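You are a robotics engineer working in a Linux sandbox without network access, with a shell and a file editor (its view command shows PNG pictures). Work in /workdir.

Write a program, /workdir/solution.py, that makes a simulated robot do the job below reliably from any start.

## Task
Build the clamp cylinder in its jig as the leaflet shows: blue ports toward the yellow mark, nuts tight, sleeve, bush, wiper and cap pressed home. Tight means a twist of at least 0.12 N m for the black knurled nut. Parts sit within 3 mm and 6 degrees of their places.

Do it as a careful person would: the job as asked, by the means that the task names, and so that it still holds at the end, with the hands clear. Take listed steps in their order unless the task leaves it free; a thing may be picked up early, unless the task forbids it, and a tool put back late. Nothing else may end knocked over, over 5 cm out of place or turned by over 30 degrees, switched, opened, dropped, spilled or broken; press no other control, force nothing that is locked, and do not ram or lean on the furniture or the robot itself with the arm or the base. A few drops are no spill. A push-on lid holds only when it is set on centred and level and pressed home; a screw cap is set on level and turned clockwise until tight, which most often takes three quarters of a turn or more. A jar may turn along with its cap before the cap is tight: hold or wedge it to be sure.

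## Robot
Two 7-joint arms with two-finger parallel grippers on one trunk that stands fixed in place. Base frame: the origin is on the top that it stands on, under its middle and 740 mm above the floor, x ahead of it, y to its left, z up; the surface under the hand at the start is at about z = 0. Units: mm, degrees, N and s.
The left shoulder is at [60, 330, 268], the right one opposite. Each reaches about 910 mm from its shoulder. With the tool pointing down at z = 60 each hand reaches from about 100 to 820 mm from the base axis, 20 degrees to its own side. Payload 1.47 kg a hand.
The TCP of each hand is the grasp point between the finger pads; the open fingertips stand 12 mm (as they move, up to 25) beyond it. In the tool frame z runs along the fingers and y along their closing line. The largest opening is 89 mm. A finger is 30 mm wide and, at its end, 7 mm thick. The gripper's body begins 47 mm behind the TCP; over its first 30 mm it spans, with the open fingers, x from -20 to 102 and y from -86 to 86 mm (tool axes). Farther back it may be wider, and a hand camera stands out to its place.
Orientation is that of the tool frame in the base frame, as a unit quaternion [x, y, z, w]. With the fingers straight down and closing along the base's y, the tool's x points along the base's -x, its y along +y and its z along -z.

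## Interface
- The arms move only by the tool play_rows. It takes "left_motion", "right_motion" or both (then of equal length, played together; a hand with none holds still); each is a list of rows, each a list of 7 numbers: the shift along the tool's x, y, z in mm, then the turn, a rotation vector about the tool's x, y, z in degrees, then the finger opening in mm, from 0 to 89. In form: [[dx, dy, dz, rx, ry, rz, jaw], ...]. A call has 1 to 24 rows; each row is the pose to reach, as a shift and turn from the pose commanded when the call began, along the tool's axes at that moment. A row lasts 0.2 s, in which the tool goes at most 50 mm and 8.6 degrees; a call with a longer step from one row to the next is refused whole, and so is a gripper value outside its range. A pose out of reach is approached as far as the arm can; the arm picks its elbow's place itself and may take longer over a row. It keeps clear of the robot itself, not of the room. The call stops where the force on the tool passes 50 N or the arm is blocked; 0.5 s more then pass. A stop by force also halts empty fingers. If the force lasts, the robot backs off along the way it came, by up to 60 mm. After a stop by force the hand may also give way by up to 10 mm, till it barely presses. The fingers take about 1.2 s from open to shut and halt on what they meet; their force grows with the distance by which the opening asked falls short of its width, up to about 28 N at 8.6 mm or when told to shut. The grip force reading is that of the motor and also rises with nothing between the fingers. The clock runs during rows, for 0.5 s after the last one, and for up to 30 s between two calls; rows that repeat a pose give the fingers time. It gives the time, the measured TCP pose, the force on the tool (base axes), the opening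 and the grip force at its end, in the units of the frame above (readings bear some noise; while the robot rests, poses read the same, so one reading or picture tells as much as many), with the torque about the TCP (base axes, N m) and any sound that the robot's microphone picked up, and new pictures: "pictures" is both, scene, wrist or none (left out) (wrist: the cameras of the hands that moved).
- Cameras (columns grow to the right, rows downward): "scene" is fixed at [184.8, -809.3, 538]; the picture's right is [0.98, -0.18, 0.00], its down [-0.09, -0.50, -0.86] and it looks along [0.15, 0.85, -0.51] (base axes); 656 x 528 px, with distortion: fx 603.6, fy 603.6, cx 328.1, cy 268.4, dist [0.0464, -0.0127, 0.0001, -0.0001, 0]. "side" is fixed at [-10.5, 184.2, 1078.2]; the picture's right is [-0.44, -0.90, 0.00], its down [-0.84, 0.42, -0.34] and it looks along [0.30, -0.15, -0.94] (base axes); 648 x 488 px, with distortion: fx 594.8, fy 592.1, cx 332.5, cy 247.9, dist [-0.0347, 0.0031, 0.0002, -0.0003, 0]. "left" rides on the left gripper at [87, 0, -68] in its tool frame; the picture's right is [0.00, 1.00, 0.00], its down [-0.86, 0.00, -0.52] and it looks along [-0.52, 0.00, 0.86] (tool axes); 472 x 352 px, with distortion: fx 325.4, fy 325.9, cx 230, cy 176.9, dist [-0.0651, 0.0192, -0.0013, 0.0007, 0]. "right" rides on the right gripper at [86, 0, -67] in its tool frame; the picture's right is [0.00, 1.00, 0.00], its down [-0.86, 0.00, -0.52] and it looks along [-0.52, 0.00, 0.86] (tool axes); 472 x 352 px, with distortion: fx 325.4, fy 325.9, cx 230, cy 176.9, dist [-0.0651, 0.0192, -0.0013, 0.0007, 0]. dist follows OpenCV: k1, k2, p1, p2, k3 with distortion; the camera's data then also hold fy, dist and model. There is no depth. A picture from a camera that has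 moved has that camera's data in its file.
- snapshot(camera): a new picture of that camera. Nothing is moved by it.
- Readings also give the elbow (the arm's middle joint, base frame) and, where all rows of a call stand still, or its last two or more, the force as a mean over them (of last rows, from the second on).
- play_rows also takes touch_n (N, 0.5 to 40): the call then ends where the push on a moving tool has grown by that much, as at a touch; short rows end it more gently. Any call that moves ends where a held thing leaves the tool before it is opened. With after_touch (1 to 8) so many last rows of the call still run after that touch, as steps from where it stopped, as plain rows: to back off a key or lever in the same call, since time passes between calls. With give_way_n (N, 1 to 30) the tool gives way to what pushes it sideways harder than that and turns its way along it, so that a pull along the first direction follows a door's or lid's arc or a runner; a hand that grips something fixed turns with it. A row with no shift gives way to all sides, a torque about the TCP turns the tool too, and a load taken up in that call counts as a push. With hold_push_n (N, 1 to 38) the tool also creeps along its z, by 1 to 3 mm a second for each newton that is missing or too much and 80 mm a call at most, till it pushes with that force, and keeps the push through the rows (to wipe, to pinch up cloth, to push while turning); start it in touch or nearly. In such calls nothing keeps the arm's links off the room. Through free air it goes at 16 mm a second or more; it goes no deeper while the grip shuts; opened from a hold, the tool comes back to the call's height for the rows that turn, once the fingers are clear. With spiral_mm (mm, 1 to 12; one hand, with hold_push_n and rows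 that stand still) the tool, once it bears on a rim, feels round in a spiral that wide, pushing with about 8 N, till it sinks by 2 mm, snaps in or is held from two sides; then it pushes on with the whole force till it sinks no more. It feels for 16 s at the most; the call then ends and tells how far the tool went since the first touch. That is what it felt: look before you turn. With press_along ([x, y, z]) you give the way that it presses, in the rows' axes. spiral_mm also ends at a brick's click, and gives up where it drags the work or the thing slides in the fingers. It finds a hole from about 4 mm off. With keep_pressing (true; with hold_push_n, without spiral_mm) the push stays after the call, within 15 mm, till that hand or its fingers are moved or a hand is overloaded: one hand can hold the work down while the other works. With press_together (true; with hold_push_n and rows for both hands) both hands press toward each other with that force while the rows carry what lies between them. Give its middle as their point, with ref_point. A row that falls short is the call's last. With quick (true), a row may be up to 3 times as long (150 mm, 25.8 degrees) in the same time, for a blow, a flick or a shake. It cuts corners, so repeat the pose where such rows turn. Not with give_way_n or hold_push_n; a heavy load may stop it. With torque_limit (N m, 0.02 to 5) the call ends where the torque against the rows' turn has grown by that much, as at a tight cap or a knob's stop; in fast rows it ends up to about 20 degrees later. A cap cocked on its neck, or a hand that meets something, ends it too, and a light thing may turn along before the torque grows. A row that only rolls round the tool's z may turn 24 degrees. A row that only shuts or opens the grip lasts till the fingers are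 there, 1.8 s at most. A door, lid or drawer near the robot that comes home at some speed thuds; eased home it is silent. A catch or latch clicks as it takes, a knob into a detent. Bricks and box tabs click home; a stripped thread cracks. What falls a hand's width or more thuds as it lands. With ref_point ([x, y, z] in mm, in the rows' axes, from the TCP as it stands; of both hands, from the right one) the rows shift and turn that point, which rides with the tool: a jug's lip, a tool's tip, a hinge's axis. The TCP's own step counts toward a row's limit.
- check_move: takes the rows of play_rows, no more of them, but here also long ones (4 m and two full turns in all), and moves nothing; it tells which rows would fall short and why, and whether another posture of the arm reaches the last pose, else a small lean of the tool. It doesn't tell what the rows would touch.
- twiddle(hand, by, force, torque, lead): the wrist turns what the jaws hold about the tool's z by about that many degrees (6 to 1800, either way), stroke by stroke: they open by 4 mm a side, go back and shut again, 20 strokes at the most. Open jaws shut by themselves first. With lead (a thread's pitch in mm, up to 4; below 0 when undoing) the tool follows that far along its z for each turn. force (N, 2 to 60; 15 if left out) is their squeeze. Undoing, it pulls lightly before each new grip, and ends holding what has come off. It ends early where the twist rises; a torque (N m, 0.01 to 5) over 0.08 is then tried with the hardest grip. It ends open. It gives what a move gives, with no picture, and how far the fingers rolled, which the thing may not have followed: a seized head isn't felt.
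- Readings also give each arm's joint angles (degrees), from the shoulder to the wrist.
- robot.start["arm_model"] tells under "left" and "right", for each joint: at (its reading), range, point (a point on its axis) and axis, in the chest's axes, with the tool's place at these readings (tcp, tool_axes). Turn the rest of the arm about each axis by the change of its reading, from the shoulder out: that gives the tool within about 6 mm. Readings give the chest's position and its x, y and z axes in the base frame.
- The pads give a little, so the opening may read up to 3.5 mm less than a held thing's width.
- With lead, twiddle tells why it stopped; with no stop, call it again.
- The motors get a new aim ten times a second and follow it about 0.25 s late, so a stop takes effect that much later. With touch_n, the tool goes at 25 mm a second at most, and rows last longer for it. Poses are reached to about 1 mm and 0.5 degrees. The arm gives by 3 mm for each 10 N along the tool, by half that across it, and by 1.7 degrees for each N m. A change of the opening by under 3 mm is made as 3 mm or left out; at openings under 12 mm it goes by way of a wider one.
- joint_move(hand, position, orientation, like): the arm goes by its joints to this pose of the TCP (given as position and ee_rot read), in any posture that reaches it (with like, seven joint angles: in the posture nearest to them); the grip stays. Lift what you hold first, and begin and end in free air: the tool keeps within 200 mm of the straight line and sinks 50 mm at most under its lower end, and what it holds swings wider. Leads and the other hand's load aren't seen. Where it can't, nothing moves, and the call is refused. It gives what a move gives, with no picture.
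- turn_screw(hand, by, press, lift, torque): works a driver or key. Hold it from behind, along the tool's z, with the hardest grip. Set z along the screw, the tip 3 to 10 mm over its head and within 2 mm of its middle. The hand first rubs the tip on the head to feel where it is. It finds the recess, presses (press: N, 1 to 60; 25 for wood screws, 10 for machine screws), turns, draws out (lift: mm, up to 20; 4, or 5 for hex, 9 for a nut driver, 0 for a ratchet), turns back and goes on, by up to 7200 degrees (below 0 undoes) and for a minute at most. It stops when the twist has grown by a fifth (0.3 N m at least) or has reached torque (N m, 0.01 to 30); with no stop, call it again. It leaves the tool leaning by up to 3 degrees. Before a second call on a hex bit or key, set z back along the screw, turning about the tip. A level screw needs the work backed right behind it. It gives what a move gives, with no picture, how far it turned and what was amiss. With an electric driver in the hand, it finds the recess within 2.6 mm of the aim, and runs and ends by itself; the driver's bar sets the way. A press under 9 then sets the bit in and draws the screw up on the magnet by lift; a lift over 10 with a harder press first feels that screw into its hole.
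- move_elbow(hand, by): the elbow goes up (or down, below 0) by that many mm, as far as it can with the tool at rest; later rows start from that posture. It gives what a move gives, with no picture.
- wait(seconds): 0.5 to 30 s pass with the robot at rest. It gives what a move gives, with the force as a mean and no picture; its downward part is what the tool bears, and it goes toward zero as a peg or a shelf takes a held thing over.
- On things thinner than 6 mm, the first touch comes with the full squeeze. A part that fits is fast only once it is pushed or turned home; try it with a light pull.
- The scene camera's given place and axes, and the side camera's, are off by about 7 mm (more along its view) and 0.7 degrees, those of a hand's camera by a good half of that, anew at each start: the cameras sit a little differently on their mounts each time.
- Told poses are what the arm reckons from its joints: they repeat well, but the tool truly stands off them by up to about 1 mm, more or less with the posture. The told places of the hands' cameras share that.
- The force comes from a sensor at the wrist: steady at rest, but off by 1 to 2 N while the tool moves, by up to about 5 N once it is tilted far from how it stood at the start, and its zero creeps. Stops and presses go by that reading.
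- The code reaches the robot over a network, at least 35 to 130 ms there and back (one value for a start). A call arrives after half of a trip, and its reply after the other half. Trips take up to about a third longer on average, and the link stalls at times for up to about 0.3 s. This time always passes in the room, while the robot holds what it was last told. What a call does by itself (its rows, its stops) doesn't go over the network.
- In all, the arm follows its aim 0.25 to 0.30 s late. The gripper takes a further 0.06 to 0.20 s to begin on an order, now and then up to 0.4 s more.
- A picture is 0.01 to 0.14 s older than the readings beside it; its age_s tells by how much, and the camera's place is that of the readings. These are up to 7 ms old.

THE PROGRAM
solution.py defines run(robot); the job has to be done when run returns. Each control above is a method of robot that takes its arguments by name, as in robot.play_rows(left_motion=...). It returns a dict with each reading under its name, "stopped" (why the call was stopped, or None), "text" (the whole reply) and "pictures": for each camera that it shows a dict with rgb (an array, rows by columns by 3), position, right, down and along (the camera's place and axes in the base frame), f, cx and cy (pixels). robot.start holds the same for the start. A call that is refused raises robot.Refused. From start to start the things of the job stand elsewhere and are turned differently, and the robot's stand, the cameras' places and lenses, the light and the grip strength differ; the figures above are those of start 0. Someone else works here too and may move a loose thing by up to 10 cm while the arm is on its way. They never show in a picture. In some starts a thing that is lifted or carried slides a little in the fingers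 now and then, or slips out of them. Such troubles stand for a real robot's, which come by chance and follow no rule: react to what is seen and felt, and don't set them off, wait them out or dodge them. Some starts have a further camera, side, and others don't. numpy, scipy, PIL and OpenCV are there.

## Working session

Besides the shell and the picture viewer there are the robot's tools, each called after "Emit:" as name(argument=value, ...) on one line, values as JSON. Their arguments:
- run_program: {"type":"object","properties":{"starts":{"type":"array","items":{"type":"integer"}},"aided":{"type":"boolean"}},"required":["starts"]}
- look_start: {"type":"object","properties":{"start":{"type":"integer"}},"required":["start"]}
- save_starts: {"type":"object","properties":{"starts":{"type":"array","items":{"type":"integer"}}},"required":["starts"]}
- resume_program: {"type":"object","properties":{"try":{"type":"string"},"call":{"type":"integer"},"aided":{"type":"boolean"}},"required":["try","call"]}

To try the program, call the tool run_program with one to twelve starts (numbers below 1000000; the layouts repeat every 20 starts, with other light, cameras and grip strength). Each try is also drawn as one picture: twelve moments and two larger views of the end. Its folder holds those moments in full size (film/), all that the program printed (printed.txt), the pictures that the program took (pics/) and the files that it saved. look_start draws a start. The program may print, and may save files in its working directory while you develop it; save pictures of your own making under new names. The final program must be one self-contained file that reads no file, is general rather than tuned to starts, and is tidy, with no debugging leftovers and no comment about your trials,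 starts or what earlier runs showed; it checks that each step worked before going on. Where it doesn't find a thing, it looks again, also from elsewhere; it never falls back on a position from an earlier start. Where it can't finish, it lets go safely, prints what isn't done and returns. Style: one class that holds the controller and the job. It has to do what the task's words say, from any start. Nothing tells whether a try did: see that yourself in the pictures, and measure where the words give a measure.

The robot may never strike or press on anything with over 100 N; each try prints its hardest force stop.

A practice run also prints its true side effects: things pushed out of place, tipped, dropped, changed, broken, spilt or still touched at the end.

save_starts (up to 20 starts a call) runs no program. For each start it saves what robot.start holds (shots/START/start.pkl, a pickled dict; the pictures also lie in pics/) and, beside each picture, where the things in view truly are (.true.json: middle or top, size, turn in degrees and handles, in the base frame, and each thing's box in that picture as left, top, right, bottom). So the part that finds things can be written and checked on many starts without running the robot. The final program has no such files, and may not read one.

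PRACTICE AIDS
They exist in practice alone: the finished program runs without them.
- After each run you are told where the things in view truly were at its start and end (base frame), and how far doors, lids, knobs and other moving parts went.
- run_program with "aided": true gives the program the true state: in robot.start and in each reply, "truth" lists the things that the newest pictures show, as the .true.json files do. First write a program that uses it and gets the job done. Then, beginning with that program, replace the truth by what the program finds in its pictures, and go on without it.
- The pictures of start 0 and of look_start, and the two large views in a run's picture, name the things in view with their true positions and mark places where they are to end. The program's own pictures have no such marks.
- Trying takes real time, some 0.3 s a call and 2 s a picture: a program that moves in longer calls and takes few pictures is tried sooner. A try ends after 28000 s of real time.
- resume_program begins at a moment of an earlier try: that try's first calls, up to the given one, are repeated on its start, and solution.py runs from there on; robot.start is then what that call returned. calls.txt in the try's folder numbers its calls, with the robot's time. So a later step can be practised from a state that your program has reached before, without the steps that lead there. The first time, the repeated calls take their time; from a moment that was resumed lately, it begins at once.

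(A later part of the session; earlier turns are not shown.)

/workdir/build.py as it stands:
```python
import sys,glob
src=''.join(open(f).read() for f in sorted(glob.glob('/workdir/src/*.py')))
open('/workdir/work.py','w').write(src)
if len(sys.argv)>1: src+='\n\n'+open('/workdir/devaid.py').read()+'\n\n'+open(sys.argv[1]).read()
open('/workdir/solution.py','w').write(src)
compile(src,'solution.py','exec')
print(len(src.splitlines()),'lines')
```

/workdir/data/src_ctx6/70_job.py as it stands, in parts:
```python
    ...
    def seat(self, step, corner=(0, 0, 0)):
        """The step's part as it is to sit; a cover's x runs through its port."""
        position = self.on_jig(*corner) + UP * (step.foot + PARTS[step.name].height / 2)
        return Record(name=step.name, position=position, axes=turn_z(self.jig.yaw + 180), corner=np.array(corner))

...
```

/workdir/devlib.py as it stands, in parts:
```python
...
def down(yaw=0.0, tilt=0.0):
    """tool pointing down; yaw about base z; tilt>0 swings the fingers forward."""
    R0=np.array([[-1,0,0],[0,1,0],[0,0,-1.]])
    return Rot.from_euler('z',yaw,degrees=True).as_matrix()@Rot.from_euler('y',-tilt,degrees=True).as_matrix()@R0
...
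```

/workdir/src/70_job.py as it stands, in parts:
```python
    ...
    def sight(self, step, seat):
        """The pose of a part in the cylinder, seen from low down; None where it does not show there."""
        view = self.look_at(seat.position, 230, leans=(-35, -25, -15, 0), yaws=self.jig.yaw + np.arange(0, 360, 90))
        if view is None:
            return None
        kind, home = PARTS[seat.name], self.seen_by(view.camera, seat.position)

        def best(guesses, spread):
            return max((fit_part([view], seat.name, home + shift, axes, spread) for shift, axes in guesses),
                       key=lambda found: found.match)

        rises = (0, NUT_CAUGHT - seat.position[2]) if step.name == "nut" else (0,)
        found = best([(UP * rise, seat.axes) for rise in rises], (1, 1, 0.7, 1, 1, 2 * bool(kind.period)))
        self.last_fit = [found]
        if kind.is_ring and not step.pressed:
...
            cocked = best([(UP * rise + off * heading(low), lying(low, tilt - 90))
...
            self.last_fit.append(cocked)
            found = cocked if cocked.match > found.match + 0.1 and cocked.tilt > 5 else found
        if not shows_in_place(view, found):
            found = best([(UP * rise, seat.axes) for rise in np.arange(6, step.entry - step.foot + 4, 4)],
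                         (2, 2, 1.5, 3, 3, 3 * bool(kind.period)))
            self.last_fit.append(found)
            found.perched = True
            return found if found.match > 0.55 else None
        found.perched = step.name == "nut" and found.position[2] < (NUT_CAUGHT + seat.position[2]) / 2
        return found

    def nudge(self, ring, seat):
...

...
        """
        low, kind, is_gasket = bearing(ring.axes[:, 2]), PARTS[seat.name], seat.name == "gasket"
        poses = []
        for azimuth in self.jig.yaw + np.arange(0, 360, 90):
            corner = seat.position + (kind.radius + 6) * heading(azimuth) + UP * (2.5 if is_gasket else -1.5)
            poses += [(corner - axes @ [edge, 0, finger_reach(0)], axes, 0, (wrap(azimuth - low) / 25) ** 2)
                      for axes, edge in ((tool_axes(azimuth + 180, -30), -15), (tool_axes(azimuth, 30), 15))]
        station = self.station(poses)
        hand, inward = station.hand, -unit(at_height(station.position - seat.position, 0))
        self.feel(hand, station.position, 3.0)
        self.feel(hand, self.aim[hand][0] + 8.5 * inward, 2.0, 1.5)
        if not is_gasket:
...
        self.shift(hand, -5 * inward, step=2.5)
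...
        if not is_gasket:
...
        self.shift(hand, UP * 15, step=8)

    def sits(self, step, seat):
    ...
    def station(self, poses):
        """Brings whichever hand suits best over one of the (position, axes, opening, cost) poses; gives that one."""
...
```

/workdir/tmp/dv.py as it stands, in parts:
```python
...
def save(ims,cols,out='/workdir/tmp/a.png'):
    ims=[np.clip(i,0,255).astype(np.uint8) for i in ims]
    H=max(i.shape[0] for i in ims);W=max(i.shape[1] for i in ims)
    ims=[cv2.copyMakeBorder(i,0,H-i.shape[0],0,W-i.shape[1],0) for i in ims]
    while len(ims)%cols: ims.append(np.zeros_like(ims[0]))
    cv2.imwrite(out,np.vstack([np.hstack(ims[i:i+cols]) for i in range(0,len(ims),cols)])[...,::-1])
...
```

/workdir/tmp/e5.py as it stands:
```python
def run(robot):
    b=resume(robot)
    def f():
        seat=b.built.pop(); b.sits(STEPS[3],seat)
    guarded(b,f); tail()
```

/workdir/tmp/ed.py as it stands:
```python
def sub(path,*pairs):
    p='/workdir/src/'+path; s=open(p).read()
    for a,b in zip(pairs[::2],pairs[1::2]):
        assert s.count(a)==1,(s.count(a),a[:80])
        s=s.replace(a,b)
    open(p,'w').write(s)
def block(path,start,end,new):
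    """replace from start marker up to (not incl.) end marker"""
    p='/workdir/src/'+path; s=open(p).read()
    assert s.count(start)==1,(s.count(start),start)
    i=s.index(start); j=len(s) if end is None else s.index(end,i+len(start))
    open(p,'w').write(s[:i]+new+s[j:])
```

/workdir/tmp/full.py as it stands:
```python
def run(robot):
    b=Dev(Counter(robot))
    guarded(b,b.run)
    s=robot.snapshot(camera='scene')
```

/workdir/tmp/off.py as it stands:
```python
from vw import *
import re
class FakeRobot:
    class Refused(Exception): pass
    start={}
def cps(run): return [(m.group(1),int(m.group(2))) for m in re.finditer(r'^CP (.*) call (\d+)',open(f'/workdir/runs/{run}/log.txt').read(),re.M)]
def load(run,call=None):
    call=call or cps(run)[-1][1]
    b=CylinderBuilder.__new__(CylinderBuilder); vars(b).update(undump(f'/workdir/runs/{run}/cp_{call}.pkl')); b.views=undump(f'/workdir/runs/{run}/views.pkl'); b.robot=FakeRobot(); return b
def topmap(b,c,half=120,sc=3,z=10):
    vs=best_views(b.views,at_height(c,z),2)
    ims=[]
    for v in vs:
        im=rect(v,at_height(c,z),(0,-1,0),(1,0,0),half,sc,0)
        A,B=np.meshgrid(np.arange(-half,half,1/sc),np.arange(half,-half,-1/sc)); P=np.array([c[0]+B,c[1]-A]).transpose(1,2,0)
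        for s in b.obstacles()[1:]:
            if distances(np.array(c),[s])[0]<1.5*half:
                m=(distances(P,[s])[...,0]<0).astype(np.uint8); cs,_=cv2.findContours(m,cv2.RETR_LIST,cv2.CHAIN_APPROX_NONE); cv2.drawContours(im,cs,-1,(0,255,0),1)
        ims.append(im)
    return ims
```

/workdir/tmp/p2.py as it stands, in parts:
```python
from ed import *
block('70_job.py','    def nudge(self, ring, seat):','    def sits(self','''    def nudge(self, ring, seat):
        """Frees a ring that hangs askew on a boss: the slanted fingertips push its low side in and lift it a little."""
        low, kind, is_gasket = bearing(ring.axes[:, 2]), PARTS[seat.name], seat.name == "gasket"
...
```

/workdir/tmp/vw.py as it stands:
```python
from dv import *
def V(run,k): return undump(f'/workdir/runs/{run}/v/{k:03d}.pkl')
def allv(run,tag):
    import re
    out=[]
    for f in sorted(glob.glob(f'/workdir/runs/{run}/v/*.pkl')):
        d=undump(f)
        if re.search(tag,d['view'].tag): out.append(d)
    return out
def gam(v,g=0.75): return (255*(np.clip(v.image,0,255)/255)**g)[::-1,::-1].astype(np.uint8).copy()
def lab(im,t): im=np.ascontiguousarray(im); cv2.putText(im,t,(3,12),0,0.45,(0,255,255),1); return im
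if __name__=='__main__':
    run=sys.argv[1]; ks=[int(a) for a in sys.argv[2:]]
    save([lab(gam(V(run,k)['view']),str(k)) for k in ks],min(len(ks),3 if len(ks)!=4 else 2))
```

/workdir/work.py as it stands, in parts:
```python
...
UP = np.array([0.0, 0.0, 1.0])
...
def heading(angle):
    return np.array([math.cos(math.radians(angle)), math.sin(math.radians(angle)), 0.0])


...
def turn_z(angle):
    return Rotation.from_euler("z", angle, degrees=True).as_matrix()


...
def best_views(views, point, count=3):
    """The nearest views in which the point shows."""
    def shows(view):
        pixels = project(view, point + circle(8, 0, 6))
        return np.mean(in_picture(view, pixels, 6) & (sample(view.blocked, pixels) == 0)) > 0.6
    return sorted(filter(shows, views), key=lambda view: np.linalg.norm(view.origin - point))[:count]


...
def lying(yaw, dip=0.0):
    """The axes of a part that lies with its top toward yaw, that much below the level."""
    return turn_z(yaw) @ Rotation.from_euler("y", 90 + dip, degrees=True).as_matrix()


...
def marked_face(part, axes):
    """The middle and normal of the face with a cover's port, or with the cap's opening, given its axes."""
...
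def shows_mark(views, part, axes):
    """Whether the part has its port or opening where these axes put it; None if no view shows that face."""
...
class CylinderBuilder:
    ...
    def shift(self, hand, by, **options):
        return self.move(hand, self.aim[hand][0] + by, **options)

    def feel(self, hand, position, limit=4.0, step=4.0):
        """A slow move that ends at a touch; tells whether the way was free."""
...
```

```bash
cd /workdir/tmp && cat > p3.py <<'EOF'
from ed import *
sub('70_job.py','''        if not is_gasket:
            self.feel(hand, self.aim[hand][0] + 0.5 * inward + 8 * UP, 6.0, 1.5)
        self.shift(hand, -5 * inward, step=2.5)
        self.shift(hand, UP * 20, step=8)
''','''        if not is_gasket:
            self.feel(hand, self.aim[hand][0] + 0.5 * inward + 6.5 * UP, 6.0, 1.5)
        self.shift(hand, -5 * inward, step=2.5)
        self.shift(hand, UP * 14, step=7)
        if not is_gasket:
            self.feel(hand, station.position + 10.5 * inward + 20 * UP, 3.0)
            self.feel(hand, station.position + 10.5 * inward + 7 * UP, 3.0, 2.0)
        self.shift(hand, UP * 15, step=8)
''','''"""Frees a ring that hangs askew on a boss: the slanted fingertips push its low side in and lift it a little."""''',
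'''"""Frees a ring that hangs askew on a boss by pushing its low side in with the slanted fingertips.

        On the rod's taller hub that side is also lifted, so that the other slips off, and then pressed down.
        """''',
'''            tilt, rise, off = (11, 4.5, 3) if seat.name == "gasket" else (22, 6.5, 1.5)
            cocked = best([(UP * rise + off * heading(low), lying(low, tilt - 90)) for low in range(0, 360, 45)],
                          (1.5, 1.5, 1.5, 5, 5, 0))
''','''            hangs = [(10, 4.5, 3)] if seat.name == "gasket" else [(24, 7, 1.5), (9, 4, 0.5)]
            cocked = best([(UP * rise + off * heading(low), lying(low, tilt - 90))
                           for tilt, rise, off in hangs for low in range(0, 360, 45)], (1.5, 1.5, 1.5, 4, 4, 0))
''')
EOF
python3 p3.py; cd ..; python3 build.py tmp/e5.py
```

```text
2310 lines
```

Emit:
resume_program(try="049_start5", call=274, aided=true)

```text
start 5: the program ran to its end; ended at 427 s after 24 calls; force stops 0; side effects: none; picture: runs/052_start5/film.png
truly, at the start (base frame, mm): end cover middle [526.0, 271.0, 59.0], turned -13.0 degrees; piston rod middle [359.0, 232.0, 64.0], turned -166.0 degrees; black gasket middle [302.0, 472.0, 28.0], turned -105.0 degrees; black gasket middle [279.0, 391.0, 28.0], turned -105.0 degrees; blue piston seal middle [215.0, 496.0, 29.0], turned -105.0 degrees; white guide ring middle [192.0, 415.0, 29.0], turned -105.0 degrees; dark piston plate middle [388.0, 448.0, 29.0], turned -105.0 degrees; cylinder barrel middle [546.0, 29.0, 28.0], turned 17.0 degrees; rod cover middle [545.0, 120.0, 14.0], turned 3.0 degrees; brass cushion sleeve middle [229.0, -185.0, 7.0], turned -179.0 degrees; bronze rod bush middle [434.0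, 225.0, 12.0], turned 30.0 degrees; green wiper ring middle [412.0, -209.0, 30.0], turned -116.0 degrees; red thread cap middle [342.0, -331.0, 9.0], turned -52.0 degrees; black knurled nut middle [211.0, 90.0, 8.0], turned 91.0 degrees; black knurled nut middle [304.0, -190.0, 8.0], turned 128.0 degrees; black knurled nut middle [409.0, 107.0, 18.0], turned -37.0 degrees
truly, at the end (base frame, mm): end cover middle [400.0, 100.0, 69.0], turned -90.0 degrees; piston rod middle [400.0, 99.0, 91.0], turned -154.0 degrees; black gasket middle [302.0, 472.0, 28.0], turned -105.0 degrees; black gasket middle [400.0, 100.0, 32.0], turned -90.0 degrees; blue piston seal middle [400.0, 99.0, 47.0], turned -121.0 degrees; white guide ring middle [192.0, 415.0, 29.0], turned -105.0 degrees; dark piston plate middle [388.0, 448.0, 29.0], turned -105.0 degrees; cylinder barrel middle [546.0, 29.0, 28.0], turned 17.0 degrees; rod cover middle [545.0, 120.0, 14.0], turned 3.0 degrees; brass cushion sleeve middle [229.0, -185.0, 7.0], turned -179.0 degrees; bronze rod bush middle [434.0, 225.0, 12.0], turned 30.0 degrees; green wiper ring middle [412.0, -209.0, 30.0], turned -116.0 degrees; red thread cap middle [342.0, -331.0, 9.0], turned -52.0 degrees; black knurled nut middle [211.0, 90.0, 8.0], turned 91.0 degrees; black knurled nut middle [304.0, -190.0, 8.0], turned 128.0 degrees; black knurled nut middle [253.0, -12.0, 7.0], turned -30.0 degrees
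resumed 049_start5 white ring 274
DONE t 426.7
sits(blue seal, blue seal@[400.4 99.7 47. ] z[0.0, 0.0, 1.0]) t392
 look 0 left blue se[-0.4, 1.3, 54.0]t25
 SIGHT blue seal v 0 m0.25 t0 [-0.6 -0.9 0.7] | m0.66 t24 [-0.6 1.7 8. ] true [-0.4 1.3 7. ] 25 -> (False, 24)
 nudge(blue seal@[399.8 101.4 55. ] z[0.03, 0.41, 0.91], blue seal@[400.4 99.7 47. ] z[0.0, 0.0, 1.0]) t398
 station([[[451.1 99.8 59.3],arr,0,11.77],[[451.1 99.8 59.3],arr,0,11.77],[[400.3 150.5 59.3],arr,0,0.03],[[400.3 150.5 59.3],arr,0,0.03]]) t398
 station -> {position=[400.6 150.4 59.3] opening=0 cost=0.20 hand=left} cpu0.1
 feel->True to [400.6 150.4 59.3] t 411.0 [400.4 150.1 59.4] e [-0.2 -0.3 0.1] F [-0.6, -0.6, 1.5] w 0.0 
 feel->False to [400.5 141.9 59.3] t 413.8 [400.5 142.9 59. ] e [-0.1 0.8 -0.2] F [0.0, 1.2, 1.3] w 0.0 
 feel->True to [400.6 141.6 65.7] t 415.4 [400.1 141.7 65.5] e [-0.5 0.1 -0.2] F [-1.0, 0.9, 1.4] w 0.0 
 feel->True to [400.5 139.9 79.3] t 418.2 [400. 140.4 79.7] e [-0.5 0.5 0.4] F [-0.8, -0.7, 1.4] w 0.0 
 feel->True to [400.5 139.9 66.3] t 420.2 [400.1 139.9 66.7] e [-0.4 -0. 0.4] F [-0.7, -0.6, 1.4] w 0.0 
 look 1 left blue se[-0.4, -0.7, 47.0]t0
 SIGHT blue seal v 1 m0.72 t1 [-0.5 -0.8 0.3] | m0.61 t9 [-0.5 -0.2 2.7] true [-0.4 -0.7 0. ] 0 -> (False, 1)
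sits -> True cpu0.7
```

```bash
cd /workdir && python3 build.py tmp/full.py
```

```text
2309 lines
```

Emit:
run_program(starts=[40,41,43,44,46,47], aided=true)

```text
start 40: the program ran to its end; ended at 2094 s after 1202 calls; force stops 0; side effects: none; picture: runs/053_start40/film.png
truly, at the start (base frame, mm): end cover middle [300.0, 251.0, 59.0], turned 146.0 degrees; piston rod middle [589.0, 384.0, 13.0], turned 77.0 degrees; black gasket middle [374.0, 456.0, 28.0], turned -101.0 degrees; black gasket middle [358.0, 374.0, 28.0], turned -101.0 degrees; blue piston seal middle [286.0, 474.0, 29.0], turned -101.0 degrees; white guide ring middle [270.0, 391.0, 29.0], turned -101.0 degrees; dark piston plate middle [463.0, 439.0, 29.0], turned -101.0 degrees; cylinder barrel middle [482.0, 125.0, 28.0], turned -18.0 degrees; rod cover middle [453.0, -164.0, 14.0], turned -77.0 degrees; brass cushion sleeve middle [270.0, -333.0, 7.0], turned -102.0 degrees; bronze rod bush middle [318.0, -61.0, 12.0], turned 70.0 degrees; green wiper ring middle [320.0, -240.0, 30.0], turned -90.0 degrees; red thread cap middle [195.0, -151.0, 9.0], turned 123.0 degrees; black knurled nut middle [408.0, -292.0, 8.0], turned -137.0 degrees; black knurled nut middle [506.0, -287.0, 8.0], turned -173.0 degrees; black knurled nut middle [220.0, -350.0, 8.0], turned 81.0 degrees
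truly, at the end (base frame, mm): end cover middle [350.0, 50.0, 69.0], turned -90.0 degrees; piston rod middle [350.0, 51.0, 91.0], turned -59.0 degrees; black gasket middle [349.0, 51.0, 92.0], turned 169.0 degrees; black gasket middle [349.0, 51.0, 32.0], turned -84.0 degrees; blue piston seal middle [350.0, 51.0, 47.0], turned 102.0 degrees; white guide ring middle [349.0, 51.0, 53.0], turned 64.0 degrees; dark piston plate middle [349.0, 50.0, 59.0], turned 9.0 degrees; cylinder barrel middle [350.0, 51.0, 62.0], turned 28.0 degrees; rod cover middle [349.0, 51.0, 98.0], turned -90.0 degrees; brass cushion sleeve middle [350.0, 51.0, 70.0], turned -139.0 degrees; bronze rod bush middle [349.0, 51.0, 111.0], turned 84.0 degrees; green wiper ring middle [349.0, 51.0, 127.0], turned -42.0 degrees; red thread cap middle [350.0, 50.0, 151.0], turned 123.0 degrees; black knurled nut middle [372.0, 72.0, 122.0], turned 53.0 degrees; black knurled nut middle [372.0, 28.0, 122.0], turned -53.0 degrees; black knurled nut middle [328.0, 28.0, 122.0], turned 160.0 degrees
The cylinder is built.
DONE t 2093.8

start 41: the program ran to its end; ended at 1734 s after 938 calls; force stops 0; side effects: none; picture: runs/053_start41/film.png
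truly, at the start (base frame, mm): end cover middle [521.0, 584.0, 59.0], turned 168.0 degrees; piston rod middle [271.0, 592.0, 64.0], turned -178.0 degrees; black gasket middle [354.0, 465.0, 28.0], turned -98.0 degrees; black gasket middle [341.0, 382.0, 28.0], turned -98.0 degrees; blue piston seal middle [265.0, 478.0, 29.0], turned -98.0 degrees; white guide ring middle [252.0, 395.0, 29.0], turned -98.0 degrees; dark piston plate middle [443.0, 452.0, 29.0], turned -98.0 degrees; cylinder barrel middle [462.0, 28.0, 28.0], turned -179.0 degrees; rod cover middle [165.0, 241.0, 14.0], turned -71.0 degrees; brass cushion sleeve middle [199.0, 32.0, 7.0], turned 118.0 degrees; bronze rod bush middle [315.0, -200.0, 12.0], turned -9.0 degrees; green wiper ring middle [362.0, -77.0, 30.0], turned -88.0 degrees; red thread cap middle [405.0, 84.0, 9.0], turned 41.0 degrees; black knurled nut middle [251.0, 226.0, 8.0], turned -59.0 degrees; black knurled nut middle [281.0, 49.0, 26.0], turned 28.0 degrees; black knurled nut middle [232.0, -79.0, 7.0], turned 101.0 degrees
truly, at the end (base frame, mm): end cover middle [350.0, 200.0, 69.0], turned -90.0 degrees; piston rod middle [350.0, 201.0, 91.0], turned 133.0 degrees; black gasket middle [350.0, 201.0, 32.0], turned -82.0 degrees; black gasket middle [350.0, 201.0, 92.0], turned -63.0 degrees; blue piston seal middle [350.0, 201.0, 47.0], turned -111.0 degrees; white guide ring middle [350.0, 200.0, 53.0], turned -167.0 degrees; dark piston plate middle [350.0, 200.0, 59.0], turned -109.0 degrees; cylinder barrel middle [350.0, 201.0, 62.0], turned -135.0 degrees; rod cover middle [350.0, 201.0, 98.0], turned -91.0 degrees; brass cushion sleeve middle [350.0, 201.0, 70.0], turned 134.0 degrees; bronze rod bush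 middle [350.0, 201.0, 111.0], turned 13.0 degrees; green wiper ring middle [350.0, 201.0, 127.0], turned -75.0 degrees; red thread cap middle [350.0, 201.0, 150.0], turned 57.0 degrees; black knurled nut middle [372.0, 222.0, 122.0], turned -57.0 degrees; black knurled nut middle [328.0, 178.0, 122.0], turned -107.0 degrees; black knurled nut middle [328.0, 222.0, 122.0], turned -22.0 degrees
The cylinder is built.
DONE t 1733.5

start 43: the program ran to its end; ended at 1733 s after 983 calls; force stops 0; side effects: none; picture: runs/053_start43/film.png
truly, at the start (base frame, mm): end cover middle [265.0, 307.0, 59.0], turned 163.0 degrees; piston rod middle [106.0, 130.0, 64.0], turned 35.0 degrees; black gasket middle [270.0, 549.0, 28.0], turned -103.0 degrees; black gasket middle [250.0, 467.0, 28.0], turned -103.0 degrees; blue piston seal middle [182.0, 570.0, 29.0], turned -103.0 degrees; white guide ring middle [163.0, 488.0, 29.0], turned -103.0 degrees; dark piston plate middle [357.0, 528.0, 29.0], turned -103.0 degrees; cylinder barrel middle [362.0, 106.0, 28.0], turned -149.0 degrees; rod cover middle [369.0, 1.0, 14.0], turned -55.0 degrees; brass cushion sleeve middle [178.0, 42.0, 7.0], turned 174.0 degrees; bronze rod bush middle [7.0, -221.0, 12.0], turned -45.0 degrees; green wiper ring middle [216.0, -138.0, 30.0], turned -89.0 degrees; red thread cap middle [87.0, -236.0, 9.0], turned -99.0 degrees; black knurled nut middle [374.0, 191.0, 8.0], turned -97.0 degrees; black knurled nut middle [411.0, -108.0, 8.0], turned -85.0 degrees; black knurled nut middle [290.0, 36.0, 8.0], turned -2.0 degrees
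truly, at the end (base frame, mm): end cover middle [250.0, 150.0, 69.0], turned -90.0 degrees; piston rod middle [250.0, 150.0, 91.0], turned 53.0 degrees; black gasket middle [250.0, 150.0, 92.0], turned -88.0 degrees; black gasket middle [249.0, 150.0, 32.0], turned -98.0 degrees; blue piston seal middle [250.0, 150.0, 47.0], turned -112.0 degrees; white guide ring middle [250.0, 150.0, 53.0], turned -153.0 degrees; cylinder barrel middle [250.0, 150.0, 62.0], turned -121.0 degrees; rod cover middle [250.0, 150.0, 98.0], turned -91.0 degrees; brass cushion sleeve middle [250.0, 150.0, 70.0], turned 112.0 degrees; bronze rod bush middle [250.0, 150.0, 111.0], turned -172.0 degrees; green wiper ring middle [250.0, 150.0, 127.0], turned -62.0 degrees; red thread cap middle [250.0, 150.0, 151.0], turned -159.0 degrees; black knurled nut middle [228.0, 128.0, 122.0], turned -100.0 degrees; black knurled nut middle [272.0, 172.0, 122.0], turned 45.0 degrees; black knurled nut middle [272.0, 128.0, 122.0], turned -54.0 degrees; black knurled nut middle [228.0, 172.0, 122.0], turned 55.0 degrees
The cylinder is built.
DONE t 1733.2

start 44: the program ran to its end; ended at 122 s after 97 calls; force stops 0; side effects: none; picture: runs/053_start44/film.png
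truly, at the start (base frame, mm): end cover middle [551.0, -102.0, 59.0], turned 100.0 degrees; piston rod middle [352.0, 404.0, 64.0], turned -87.0 degrees; black gasket middle [297.0, 263.0, 28.0], turned -111.0 degrees; black gasket middle [268.0, 185.0, 28.0], turned -111.0 degrees; blue piston seal middle [213.0, 295.0, 29.0], turned -111.0 degrees; white guide ring middle [184.0, 216.0, 29.0], turned -111.0 degrees; dark piston plate middle [382.0, 232.0, 29.0], turned -111.0 degrees; cylinder barrel middle [532.0, 13.0, 28.0], turned 85.0 degrees; rod cover middle [438.0, -333.0, 14.0], turned 111.0 degrees; brass cushion sleeve middle [298.0, -72.0, 7.0], turned -70.0 degrees; bronze rod bush middle [460.0, -217.0, 12.0], turned -97.0 degrees; green wiper ring middle [271.0, -268.0, 30.0], turned -74.0 degrees; red thread cap middle [304.0, -217.0, 9.0], turned 25.0 degrees; black knurled nut middle [132.0, -174.0, 10.0], turned -166.0 degrees; black knurled nut middle [473.0, 38.0, 7.0], turned 14.0 degrees; black knurled nut middle [261.0, -173.0, 26.0], turned 6.0 degrees
truly, at the end (base frame, mm): end cover middle [551.0, -102.0, 59.0], turned 100.0 degrees; piston rod middle [352.0, 404.0, 64.0], turned -87.0 degrees; black gasket middle [297.0, 263.0, 28.0], turned -111.0 degrees; black gasket middle [268.0, 185.0, 28.0], turned -111.0 degrees; blue piston seal middle [213.0, 295.0, 29.0], turned -111.0 degrees; white guide ring middle [184.0, 216.0, 29.0], turned -111.0 degrees; dark piston plate middle [382.0, 232.0, 29.0], turned -111.0 degrees; cylinder barrel middle [532.0, 13.0, 28.0], turned 85.0 degrees; rod cover middle [438.0, -333.0, 14.0], turned 111.0 degrees; brass cushion sleeve middle [298.0, -72.0, 7.0], turned -70.0 degrees; bronze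 rod bush middle [460.0, -217.0, 12.0], turned -97.0 degrees; green wiper ring middle [271.0, -268.0, 30.0], turned -74.0 degrees; red thread cap middle [304.0, -217.0, 9.0], turned 25.0 degrees; black knurled nut middle [132.0, -174.0, 10.0], turned -166.0 degrees; black knurled nut middle [489.0, 151.0, 7.0], turned -31.0 degrees; black knurled nut middle [261.0, -173.0, 26.0], turned 6.0 degrees
Stopped: it could not be seen which way round the end cover lies. Not done: end cover, gasket, piston rod, blue seal, white ring, piston plate, sleeve, barrel, gasket, rod cover, nut, nut, nut, nut, bush, wiper, cap.
DONE t 121.9

start 46: the program ran to its end; ended at 1473 s after 773 calls; force stops 0; side effects: none; picture: runs/053_start46/film.png
truly, at the start (base frame, mm): end cover middle [164.0, 218.0, 59.0], turned -68.0 degrees; piston rod middle [492.0, 441.0, 64.0], turned -39.0 degrees; black gasket middle [310.0, 648.0, 28.0], turned -77.0 degrees; black gasket middle [330.0, 566.0, 28.0], turned -77.0 degrees; blue piston seal middle [223.0, 627.0, 29.0], turned -77.0 degrees; white guide ring middle [242.0, 545.0, 29.0], turned -77.0 degrees; dark piston plate middle [398.0, 668.0, 29.0], turned -77.0 degrees; cylinder barrel middle [370.0, 145.0, 28.0], turned -52.0 degrees; rod cover middle [240.0, -170.0, 14.0], turned -18.0 degrees; brass cushion sleeve middle [520.0, 112.0, 7.0], turned -42.0 degrees; bronze rod bush middle [110.0, -84.0, 12.0], turned -2.0 degrees; green wiper ring middle [394.0, -55.0, 30.0], turned -92.0 degrees; red thread cap middle [495.0, -51.0, 9.0], turned 148.0 degrees; black knurled nut middle [320.0, -8.0, 26.0], turned 172.0 degrees; black knurled nut middle [528.0, 192.0, 8.0], turned -131.0 degrees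; black knurled nut middle [213.0, 126.0, 8.0], turned -107.0 degrees
truly, at the end (base frame, mm): end cover middle [350.0, 250.0, 69.0], turned -90.0 degrees; piston rod middle [350.0, 250.0, 91.0], turned -66.0 degrees; black gasket middle [351.0, 250.0, 92.0], turned -93.0 degrees; black gasket middle [350.0, 250.0, 32.0], turned -94.0 degrees; blue piston seal middle [350.0, 250.0, 47.0], turned -117.0 degrees; white guide ring middle [350.0, 251.0, 53.0], turned -117.0 degrees; dark piston plate middle [351.0, 250.0, 59.0], turned -113.0 degrees; cylinder barrel middle [350.0, 250.0, 62.0], turned -22.0 degrees; rod cover middle [350.0, 250.0, 98.0], turned -91.0 degrees; brass cushion sleeve middle [350.0, 250.0, 70.0], turned 47.0 degrees; bronze rod bush middle [350.0, 250.0, 111.0], turned 4.0 degrees; green wiper ring middle [350.0, 250.0, 127.0], turned -59.0 degrees; red thread cap middle [350.0, 250.0, 150.0], turned 178.0 degrees; black knurled nut middle [372.0, 272.0, 122.0], turned 8.0 degrees; black knurled nut middle [328.0, 228.0, 122.0], turned -94.0 degrees; black knurled nut middle [372.0, 228.0, 122.0], turned -93.0 degrees
The cylinder is built.
DONE t 1472.8

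start 47: the program ran to its end; ended at 1769 s after 967 calls; force stops 0; side effects: none; picture: runs/053_start47/film.png
truly, at the start (base frame, mm): end cover middle [433.0, 387.0, 59.0], turned 167.0 degrees; piston rod middle [492.0, 255.0, 64.0], turned 81.0 degrees; black gasket middle [381.0, 577.0, 28.0], turned -85.0 degrees; black gasket middle [388.0, 493.0, 28.0], turned -85.0 degrees; blue piston seal middle [291.0, 570.0, 29.0], turned -85.0 degrees; white guide ring middle [298.0, 486.0, 29.0], turned -85.0 degrees; dark piston plate middle [471.0, 584.0, 29.0], turned -85.0 degrees; cylinder barrel middle [537.0, 158.0, 28.0], turned -106.0 degrees; rod cover middle [462.0, 1.0, 14.0], turned 128.0 degrees; brass cushion sleeve middle [345.0, 323.0, 7.0], turned 46.0 degrees; bronze rod bush middle [196.0, 265.0, 12.0], turned 120.0 degrees; green wiper ring middle [295.0, -105.0, 30.0], turned -92.0 degrees; red thread cap middle [555.0, 26.0, 9.0], turned 9.0 degrees; black knurled nut middle [449.0, 142.0, 18.0], turned -36.0 degrees; black knurled nut middle [208.0, 75.0, 8.0], turned -38.0 degrees; black knurled nut middle [256.0, 109.0, 8.0], turned 134.0 degrees
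truly, at the end (base frame, mm): end cover middle [400.0, 200.0, 69.0], turned -90.0 degrees; piston rod middle [400.0, 200.0, 91.0], turned 95.0 degrees; black gasket middle [401.0, 201.0, 92.0], turned -82.0 degrees; black gasket middle [400.0, 200.0, 32.0], turned -82.0 degrees; blue piston seal middle [400.0, 200.0, 47.0], turned -108.0 degrees; white guide ring middle [400.0, 200.0, 53.0], turned -108.0 degrees; dark piston plate middle [401.0, 200.0, 59.0], turned -110.0 degrees; cylinder barrel middle [400.0, 200.0, 62.0], turned -36.0 degrees; rod cover middle [400.0, 201.0, 98.0], turned -91.0 degrees; brass cushion sleeve middle [400.0, 200.0, 70.0], turned 39.0 degrees; bronze rod bush middle [400.0, 201.0, 111.0], turned 137.0 degrees; green wiper ring middle [400.0, 201.0, 127.0], turned -42.0 degrees; red thread cap middle [400.0, 200.0, 150.0], turned 28.0 degrees; black knurled nut middle [378.0, 222.0, 122.0], turned 11.0 degrees; black knurled nut middle [378.0, 178.0, 122.0], turned -114.0 degrees; black knurled nut middle [422.0, 178.0, 122.0], turned -66.0 degrees
The cylinder is built.
DONE t 1769.1
```

```bash
cd /workdir; cp -r src data/src_053; sed -n '/CP end cover/,$p' runs/053_start44/log.txt | cut -c1-200 | head -60; cat > tmp/ev.sh <<'EOF'
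#!/bin/bash
# unusual events of runs
for d in "$@"; do echo "== $d"; awk '/^CP /{step=$2" "$3} /LOST|FAILED|pick -> False|put_aside\(|nudge\(|search\(|free_up\(|measure False|insert -> None|sits -> False|-> None$|Traceback|lose_sight/{ sub(/^ +/,""); print "["step"] "substr($0,1,130)}' /workdir/runs/$d/log.txt | grep -v "^\[ \] search"; done
EOF
chmod +x tmp/ev.sh; tmp/ev.sh 053_start{40,41,43,46,47}
```

```text
CP end cover call 56 t 84.3
  fetch(end cover) t84
    orient(end cover@[ 551.6 -101.6   58. ] z[-0.0, 0.0, 1.0]) t84
        look 17 left 
      measure True end cover@[ 550.8 -101.7   58.4] z[-0.0, 0.0, 1.0] m0.70 n265 err [-0.2  0.3 -0.6]
        look 18 left 
      measure True end cover@[ 551.  -101.8   58.5] z[-0.0, 0.0, 1.0] m0.71 n267 err [ 0.   0.2 -0.5]
        look 19 left 
      measure True end cover@[ 550.9 -101.7   58.5] z[-0.0, 0.0, 1.0] m0.72 n267 err [-0.1  0.3 -0.5]
        look 20 left 
      measure True end cover@[ 551.1 -101.8   58.3] z[-0.0, 0.0, 1.0] m0.70 n267 err [ 0.1  0.2 -0.7]
        look 21 left 
      measure True end cover@[ 551.1 -102.    58.4] z[-0.0, 0.0, 1.0] m0.74 n267 err [ 0.1  0.  -0.6]
        look 22 left 
      measure True end cover@[ 551.2 -101.7   58.6] z[-0.0, 0.0, 1.0] m0.71 n267 err [ 0.2  0.3 -0.4]
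        look 23 left 
      measure True end cover@[ 551.2 -101.7   58.4] z[-0.0, 0.0, 1.0] m0.71 n265 err [ 0.2  0.3 -0.6]
        look 24 left 
      measure True end cover@[ 551.1 -101.7   58.3] z[-0.0, 0.0, 1.0] m0.72 n267 err [ 0.1  0.3 -0.7]
        look 25 left 
      measure True end cover@[ 551.  -101.9   58.4] z[-0.0, 0.0, 1.0] m0.74 n265 err [ 0.   0.1 -0.6]
== 053_start40
[] search([349.9  49.7   0. ], fn) t39
[end cover] LOST 69.6 play_rows stopped in row 5 (right hand): the held thing left the tool; the commanded pose is now the measured one end co
[end cover] search([300.  251.  210.8], fn) t70
[gasket call] nudge(gasket@[349.9  47.4  36. ] z[-0.05, -0.16, 0.99], gasket@[349.9  49.7  32. ] z[0.0, 0.0, 1.0]) t159
[piston rod] come_down FAILED left [595.4 383.7 139.3]
[piston rod] pick -> False cpu0.1
[piston rod] come_down FAILED left [595.4 383.7 139.3]
[piston rod] pick -> False cpu0.1
[piston rod] put_aside() t207
[piston rod] LOST 210.4 joint_move stopped (left hand): the held thing left the tool; the commanded pose is now the measured one piston rod [61
[piston rod] search([611.2 413.9 218. ], fn) t210
[piston rod] put_aside() t312
[piston rod] measure False piston rod@[649.9 459.2  13. ] z[0.01, 0.99, -0.16] m0.17 n276 err [-0.1  0.2  0. ]
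[piston rod] lose_sight_of(piston rod@[649.9 459.2  13. ] z[0.01, 0.99, -0.16]) t332
[piston rod] search([649.9 459.2  13. ], fn) t332
[piston rod] pick -> False cpu0.7
[blue seal] nudge(blue seal@[349.1  51.3  54.6] z[-0.27, 0.31, 0.91], blue seal@[349.9  49.7  47. ] z[0.0, 0.0, 1.0]) t455
[piston plate] LOST 545.1 play_rows stopped in row 5 (left hand): the held thing left the tool; the commanded pose is now the measured one piston
[piston plate] search([462.5 438.6 214.4], fn) t545
[gasket call] LOST 718.9 joint_move stopped (left hand): the held thing left the tool; the commanded pose is now the measured one gasket [421.3 
[gasket call] search([421.1 304.3 216.7], fn) t719
[gasket call] pick -> False cpu1.1
[gasket call] LOST 785.2 play_rows stopped in row 5 (left hand): the held thing left the tool; the commanded pose is now the measured one gasket
[nut call] put_aside() t857
[nut call] put_aside() t1031
[nut call] LOST 1189.4 play_rows stopped in row 1 (right hand): the held thing left the tool; the commanded pose is now the measured one nut 
[nut call] search([ 220.2 -349.6   51.9], fn) t1189
[nut call] put_aside() t1219
[nut call] pick -> False cpu0.1
[nut call] put_aside() t1385
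[nut call] put_aside() t1428
== 053_start41
[] search([350.4 199.8   0. ], fn) t42
[clear call] pick -> False cpu0.2
[clear call] measure False nut@[251.1 226.    7.8] z[0.79, 0.61, 0.01] m0.00 n51 err [74.1 37.   0.8]
[clear call] lose_sight_of(nut@[251.1 226.    7.8] z[0.79, 0.61, 0.01]) t91
[clear call] search([251.1 226.    7.8], fn) t91
[clear call] pick -> False cpu0.7
[clear call] put_aside() t115
[gasket call] put_aside() t185
[gasket call] nudge(gasket@[347.5 198.5  35.6] z[-0.15, -0.08, 0.99], gasket@[350.4 199.8  32. ] z[0.0, 0.0, 1.0]) t231
[blue seal] nudge(blue seal@[349.8 201.4  53.9] z[-0.0, 0.38, 0.92], blue seal@[350.4 199.8  47. ] z[0.0, 0.0, 1.0]) t326
[white ring] put_aside() t376
[gasket call] LOST 593.2 play_rows stopped in row 5 (right hand): the held thing left the tool; the commanded pose is now the measured one gaske
[nut call] put_aside() t668
[nut call] put_aside() t828
[nut call] put_aside() t990
== 053_start43
[] search([250.3 149.4   0. ], fn) t44
[gasket call] nudge(gasket@[252.3 151.9  36.9] z[0.07, 0.15, 0.99], gasket@[250.3 149.4  32. ] z[0.0, 0.0, 1.0]) t129
[blue seal] nudge(blue seal@[250.2 150.9  54.9] z[0.14, 0.41, 0.9], blue seal@[250.3 149.4  47. ] z[0.0, 0.0, 1.0]) t227
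[white ring] put_aside() t279
[sleeve call] measure False sleeve@[178.1  41.6   7. ] z[-0.0, 0.0, 1.0] m0.00 n95 err [-64.9  -6.4  -0. ]
[sleeve call] lose_sight_of(sleeve@[178.1  41.6   7. ] z[-0.0, 0.0, 1.0]) t385
[sleeve call] search([178.1  41.6   7. ], fn) t385
[sleeve call] pick -> False cpu0.9
[nut call] put_aside() t624
[nut call] put_aside() t897
[nut call] put_aside() t1046
[nut call] put_aside() t1097
== 053_start46
[] search([350.5 250.1   0. ], fn) t47
[clear call] put_aside() t81
[gasket call] nudge(gasket@[350.3 247.3  36.9] z[-0.01, -0.19, 0.98], gasket@[350.5 250.1  32. ] z[0.0, 0.0, 1.0]) t174
[blue seal] nudge(blue seal@[351.6 250.9  55.1] z[0.42, 0.02, 0.91], blue seal@[350.5 250.1  47. ] z[0.0, 0.0, 1.0]) t282
== 053_start47
[] search([400.  199.7   0. ], fn) t41
[clear call] put_aside() t73
[gasket call] nudge(gasket@[400.1 202.7  36.2] z[-0.01, 0.18, 0.98], gasket@[400.  199.7  32. ] z[0.0, 0.0, 1.0]) t157
[blue seal] nudge(blue seal@[399.  200.2  53.9] z[-0.37, 0.17, 0.91], blue seal@[400.  199.7  47. ] z[0.0, 0.0, 1.0]) t254
[white ring] nudge(white ring@[400.4 202.3  56. ] z[0.03, 0.23, 0.97], white ring@[400.  199.7  53. ] z[0.0, 0.0, 1.0]) t325
[barrel call] LOST 465.1 play_rows stopped in row 5 (left hand): the held thing left the tool; the commanded pose is now the measured one barrel
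[barrel call] search([537.7 158.  198.2], fn) t465
[barrel call] put_aside() t512
[rod cover] LOST 638.4 joint_move stopped (right hand): the held thing left the tool; the commanded pose is now the measured one rod cover [44
[rod cover] search([445.5  92.8 228.8], fn) t638
[nut call] LOST 717.9 play_rows stopped in row 2 (right hand): the held thing left the tool; the commanded pose is now the measured one nut [
[nut call] search([256.7 109.1  22.4], fn) t718
[nut call] put_aside() t1001
[nut call] put_aside() t1158
```

```bash
cd /workdir/tmp && cat > t32.py <<'EOF'
from off import *
b=load('053_start44'); p=[p for p in b.loose if p.name=='end cover'][0]
vs=list(b.views)+[V('053_start44',k)['view'] for k in (17,18,25)]
print([len(b.views)], p.at_start, len(p.views))
for q in range(4):
    ax=p.axes@turn_z(90*q); m,n=marked_face(p,ax)
    out=[]
    for v in vs:
        ray=v.origin-m; out.append(round(v.focal[0]*(ray@n)/(ray@ray),2))
    print(q,n.round(2),shows_mark(vs,p,ax),max(out),out[-3:])
ims=[]
for v in best_views(b.views,p.position,3)+vs[-3:]:
    ims.append(gam(v))
save(ims,3)
EOF
python3 t32.py
```

```text
[15] True 0
0 [0.98 0.18 0.  ] None 0.21 [np.float64(0.21), np.float64(0.2), np.float64(0.21)]
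1 [-0.18  0.98 -0.  ] False 0.59 [np.float64(-0.34), np.float64(-0.34), np.float64(-0.35)]
2 [-0.98 -0.18 -0.  ] False 0.57 [np.float64(-0.49), np.float64(-0.49), np.float64(-0.49)]
3 [ 0.18 -0.98  0.  ] False 0.32 [np.float64(0.03), np.float64(0.03), np.float64(0.03)]
```

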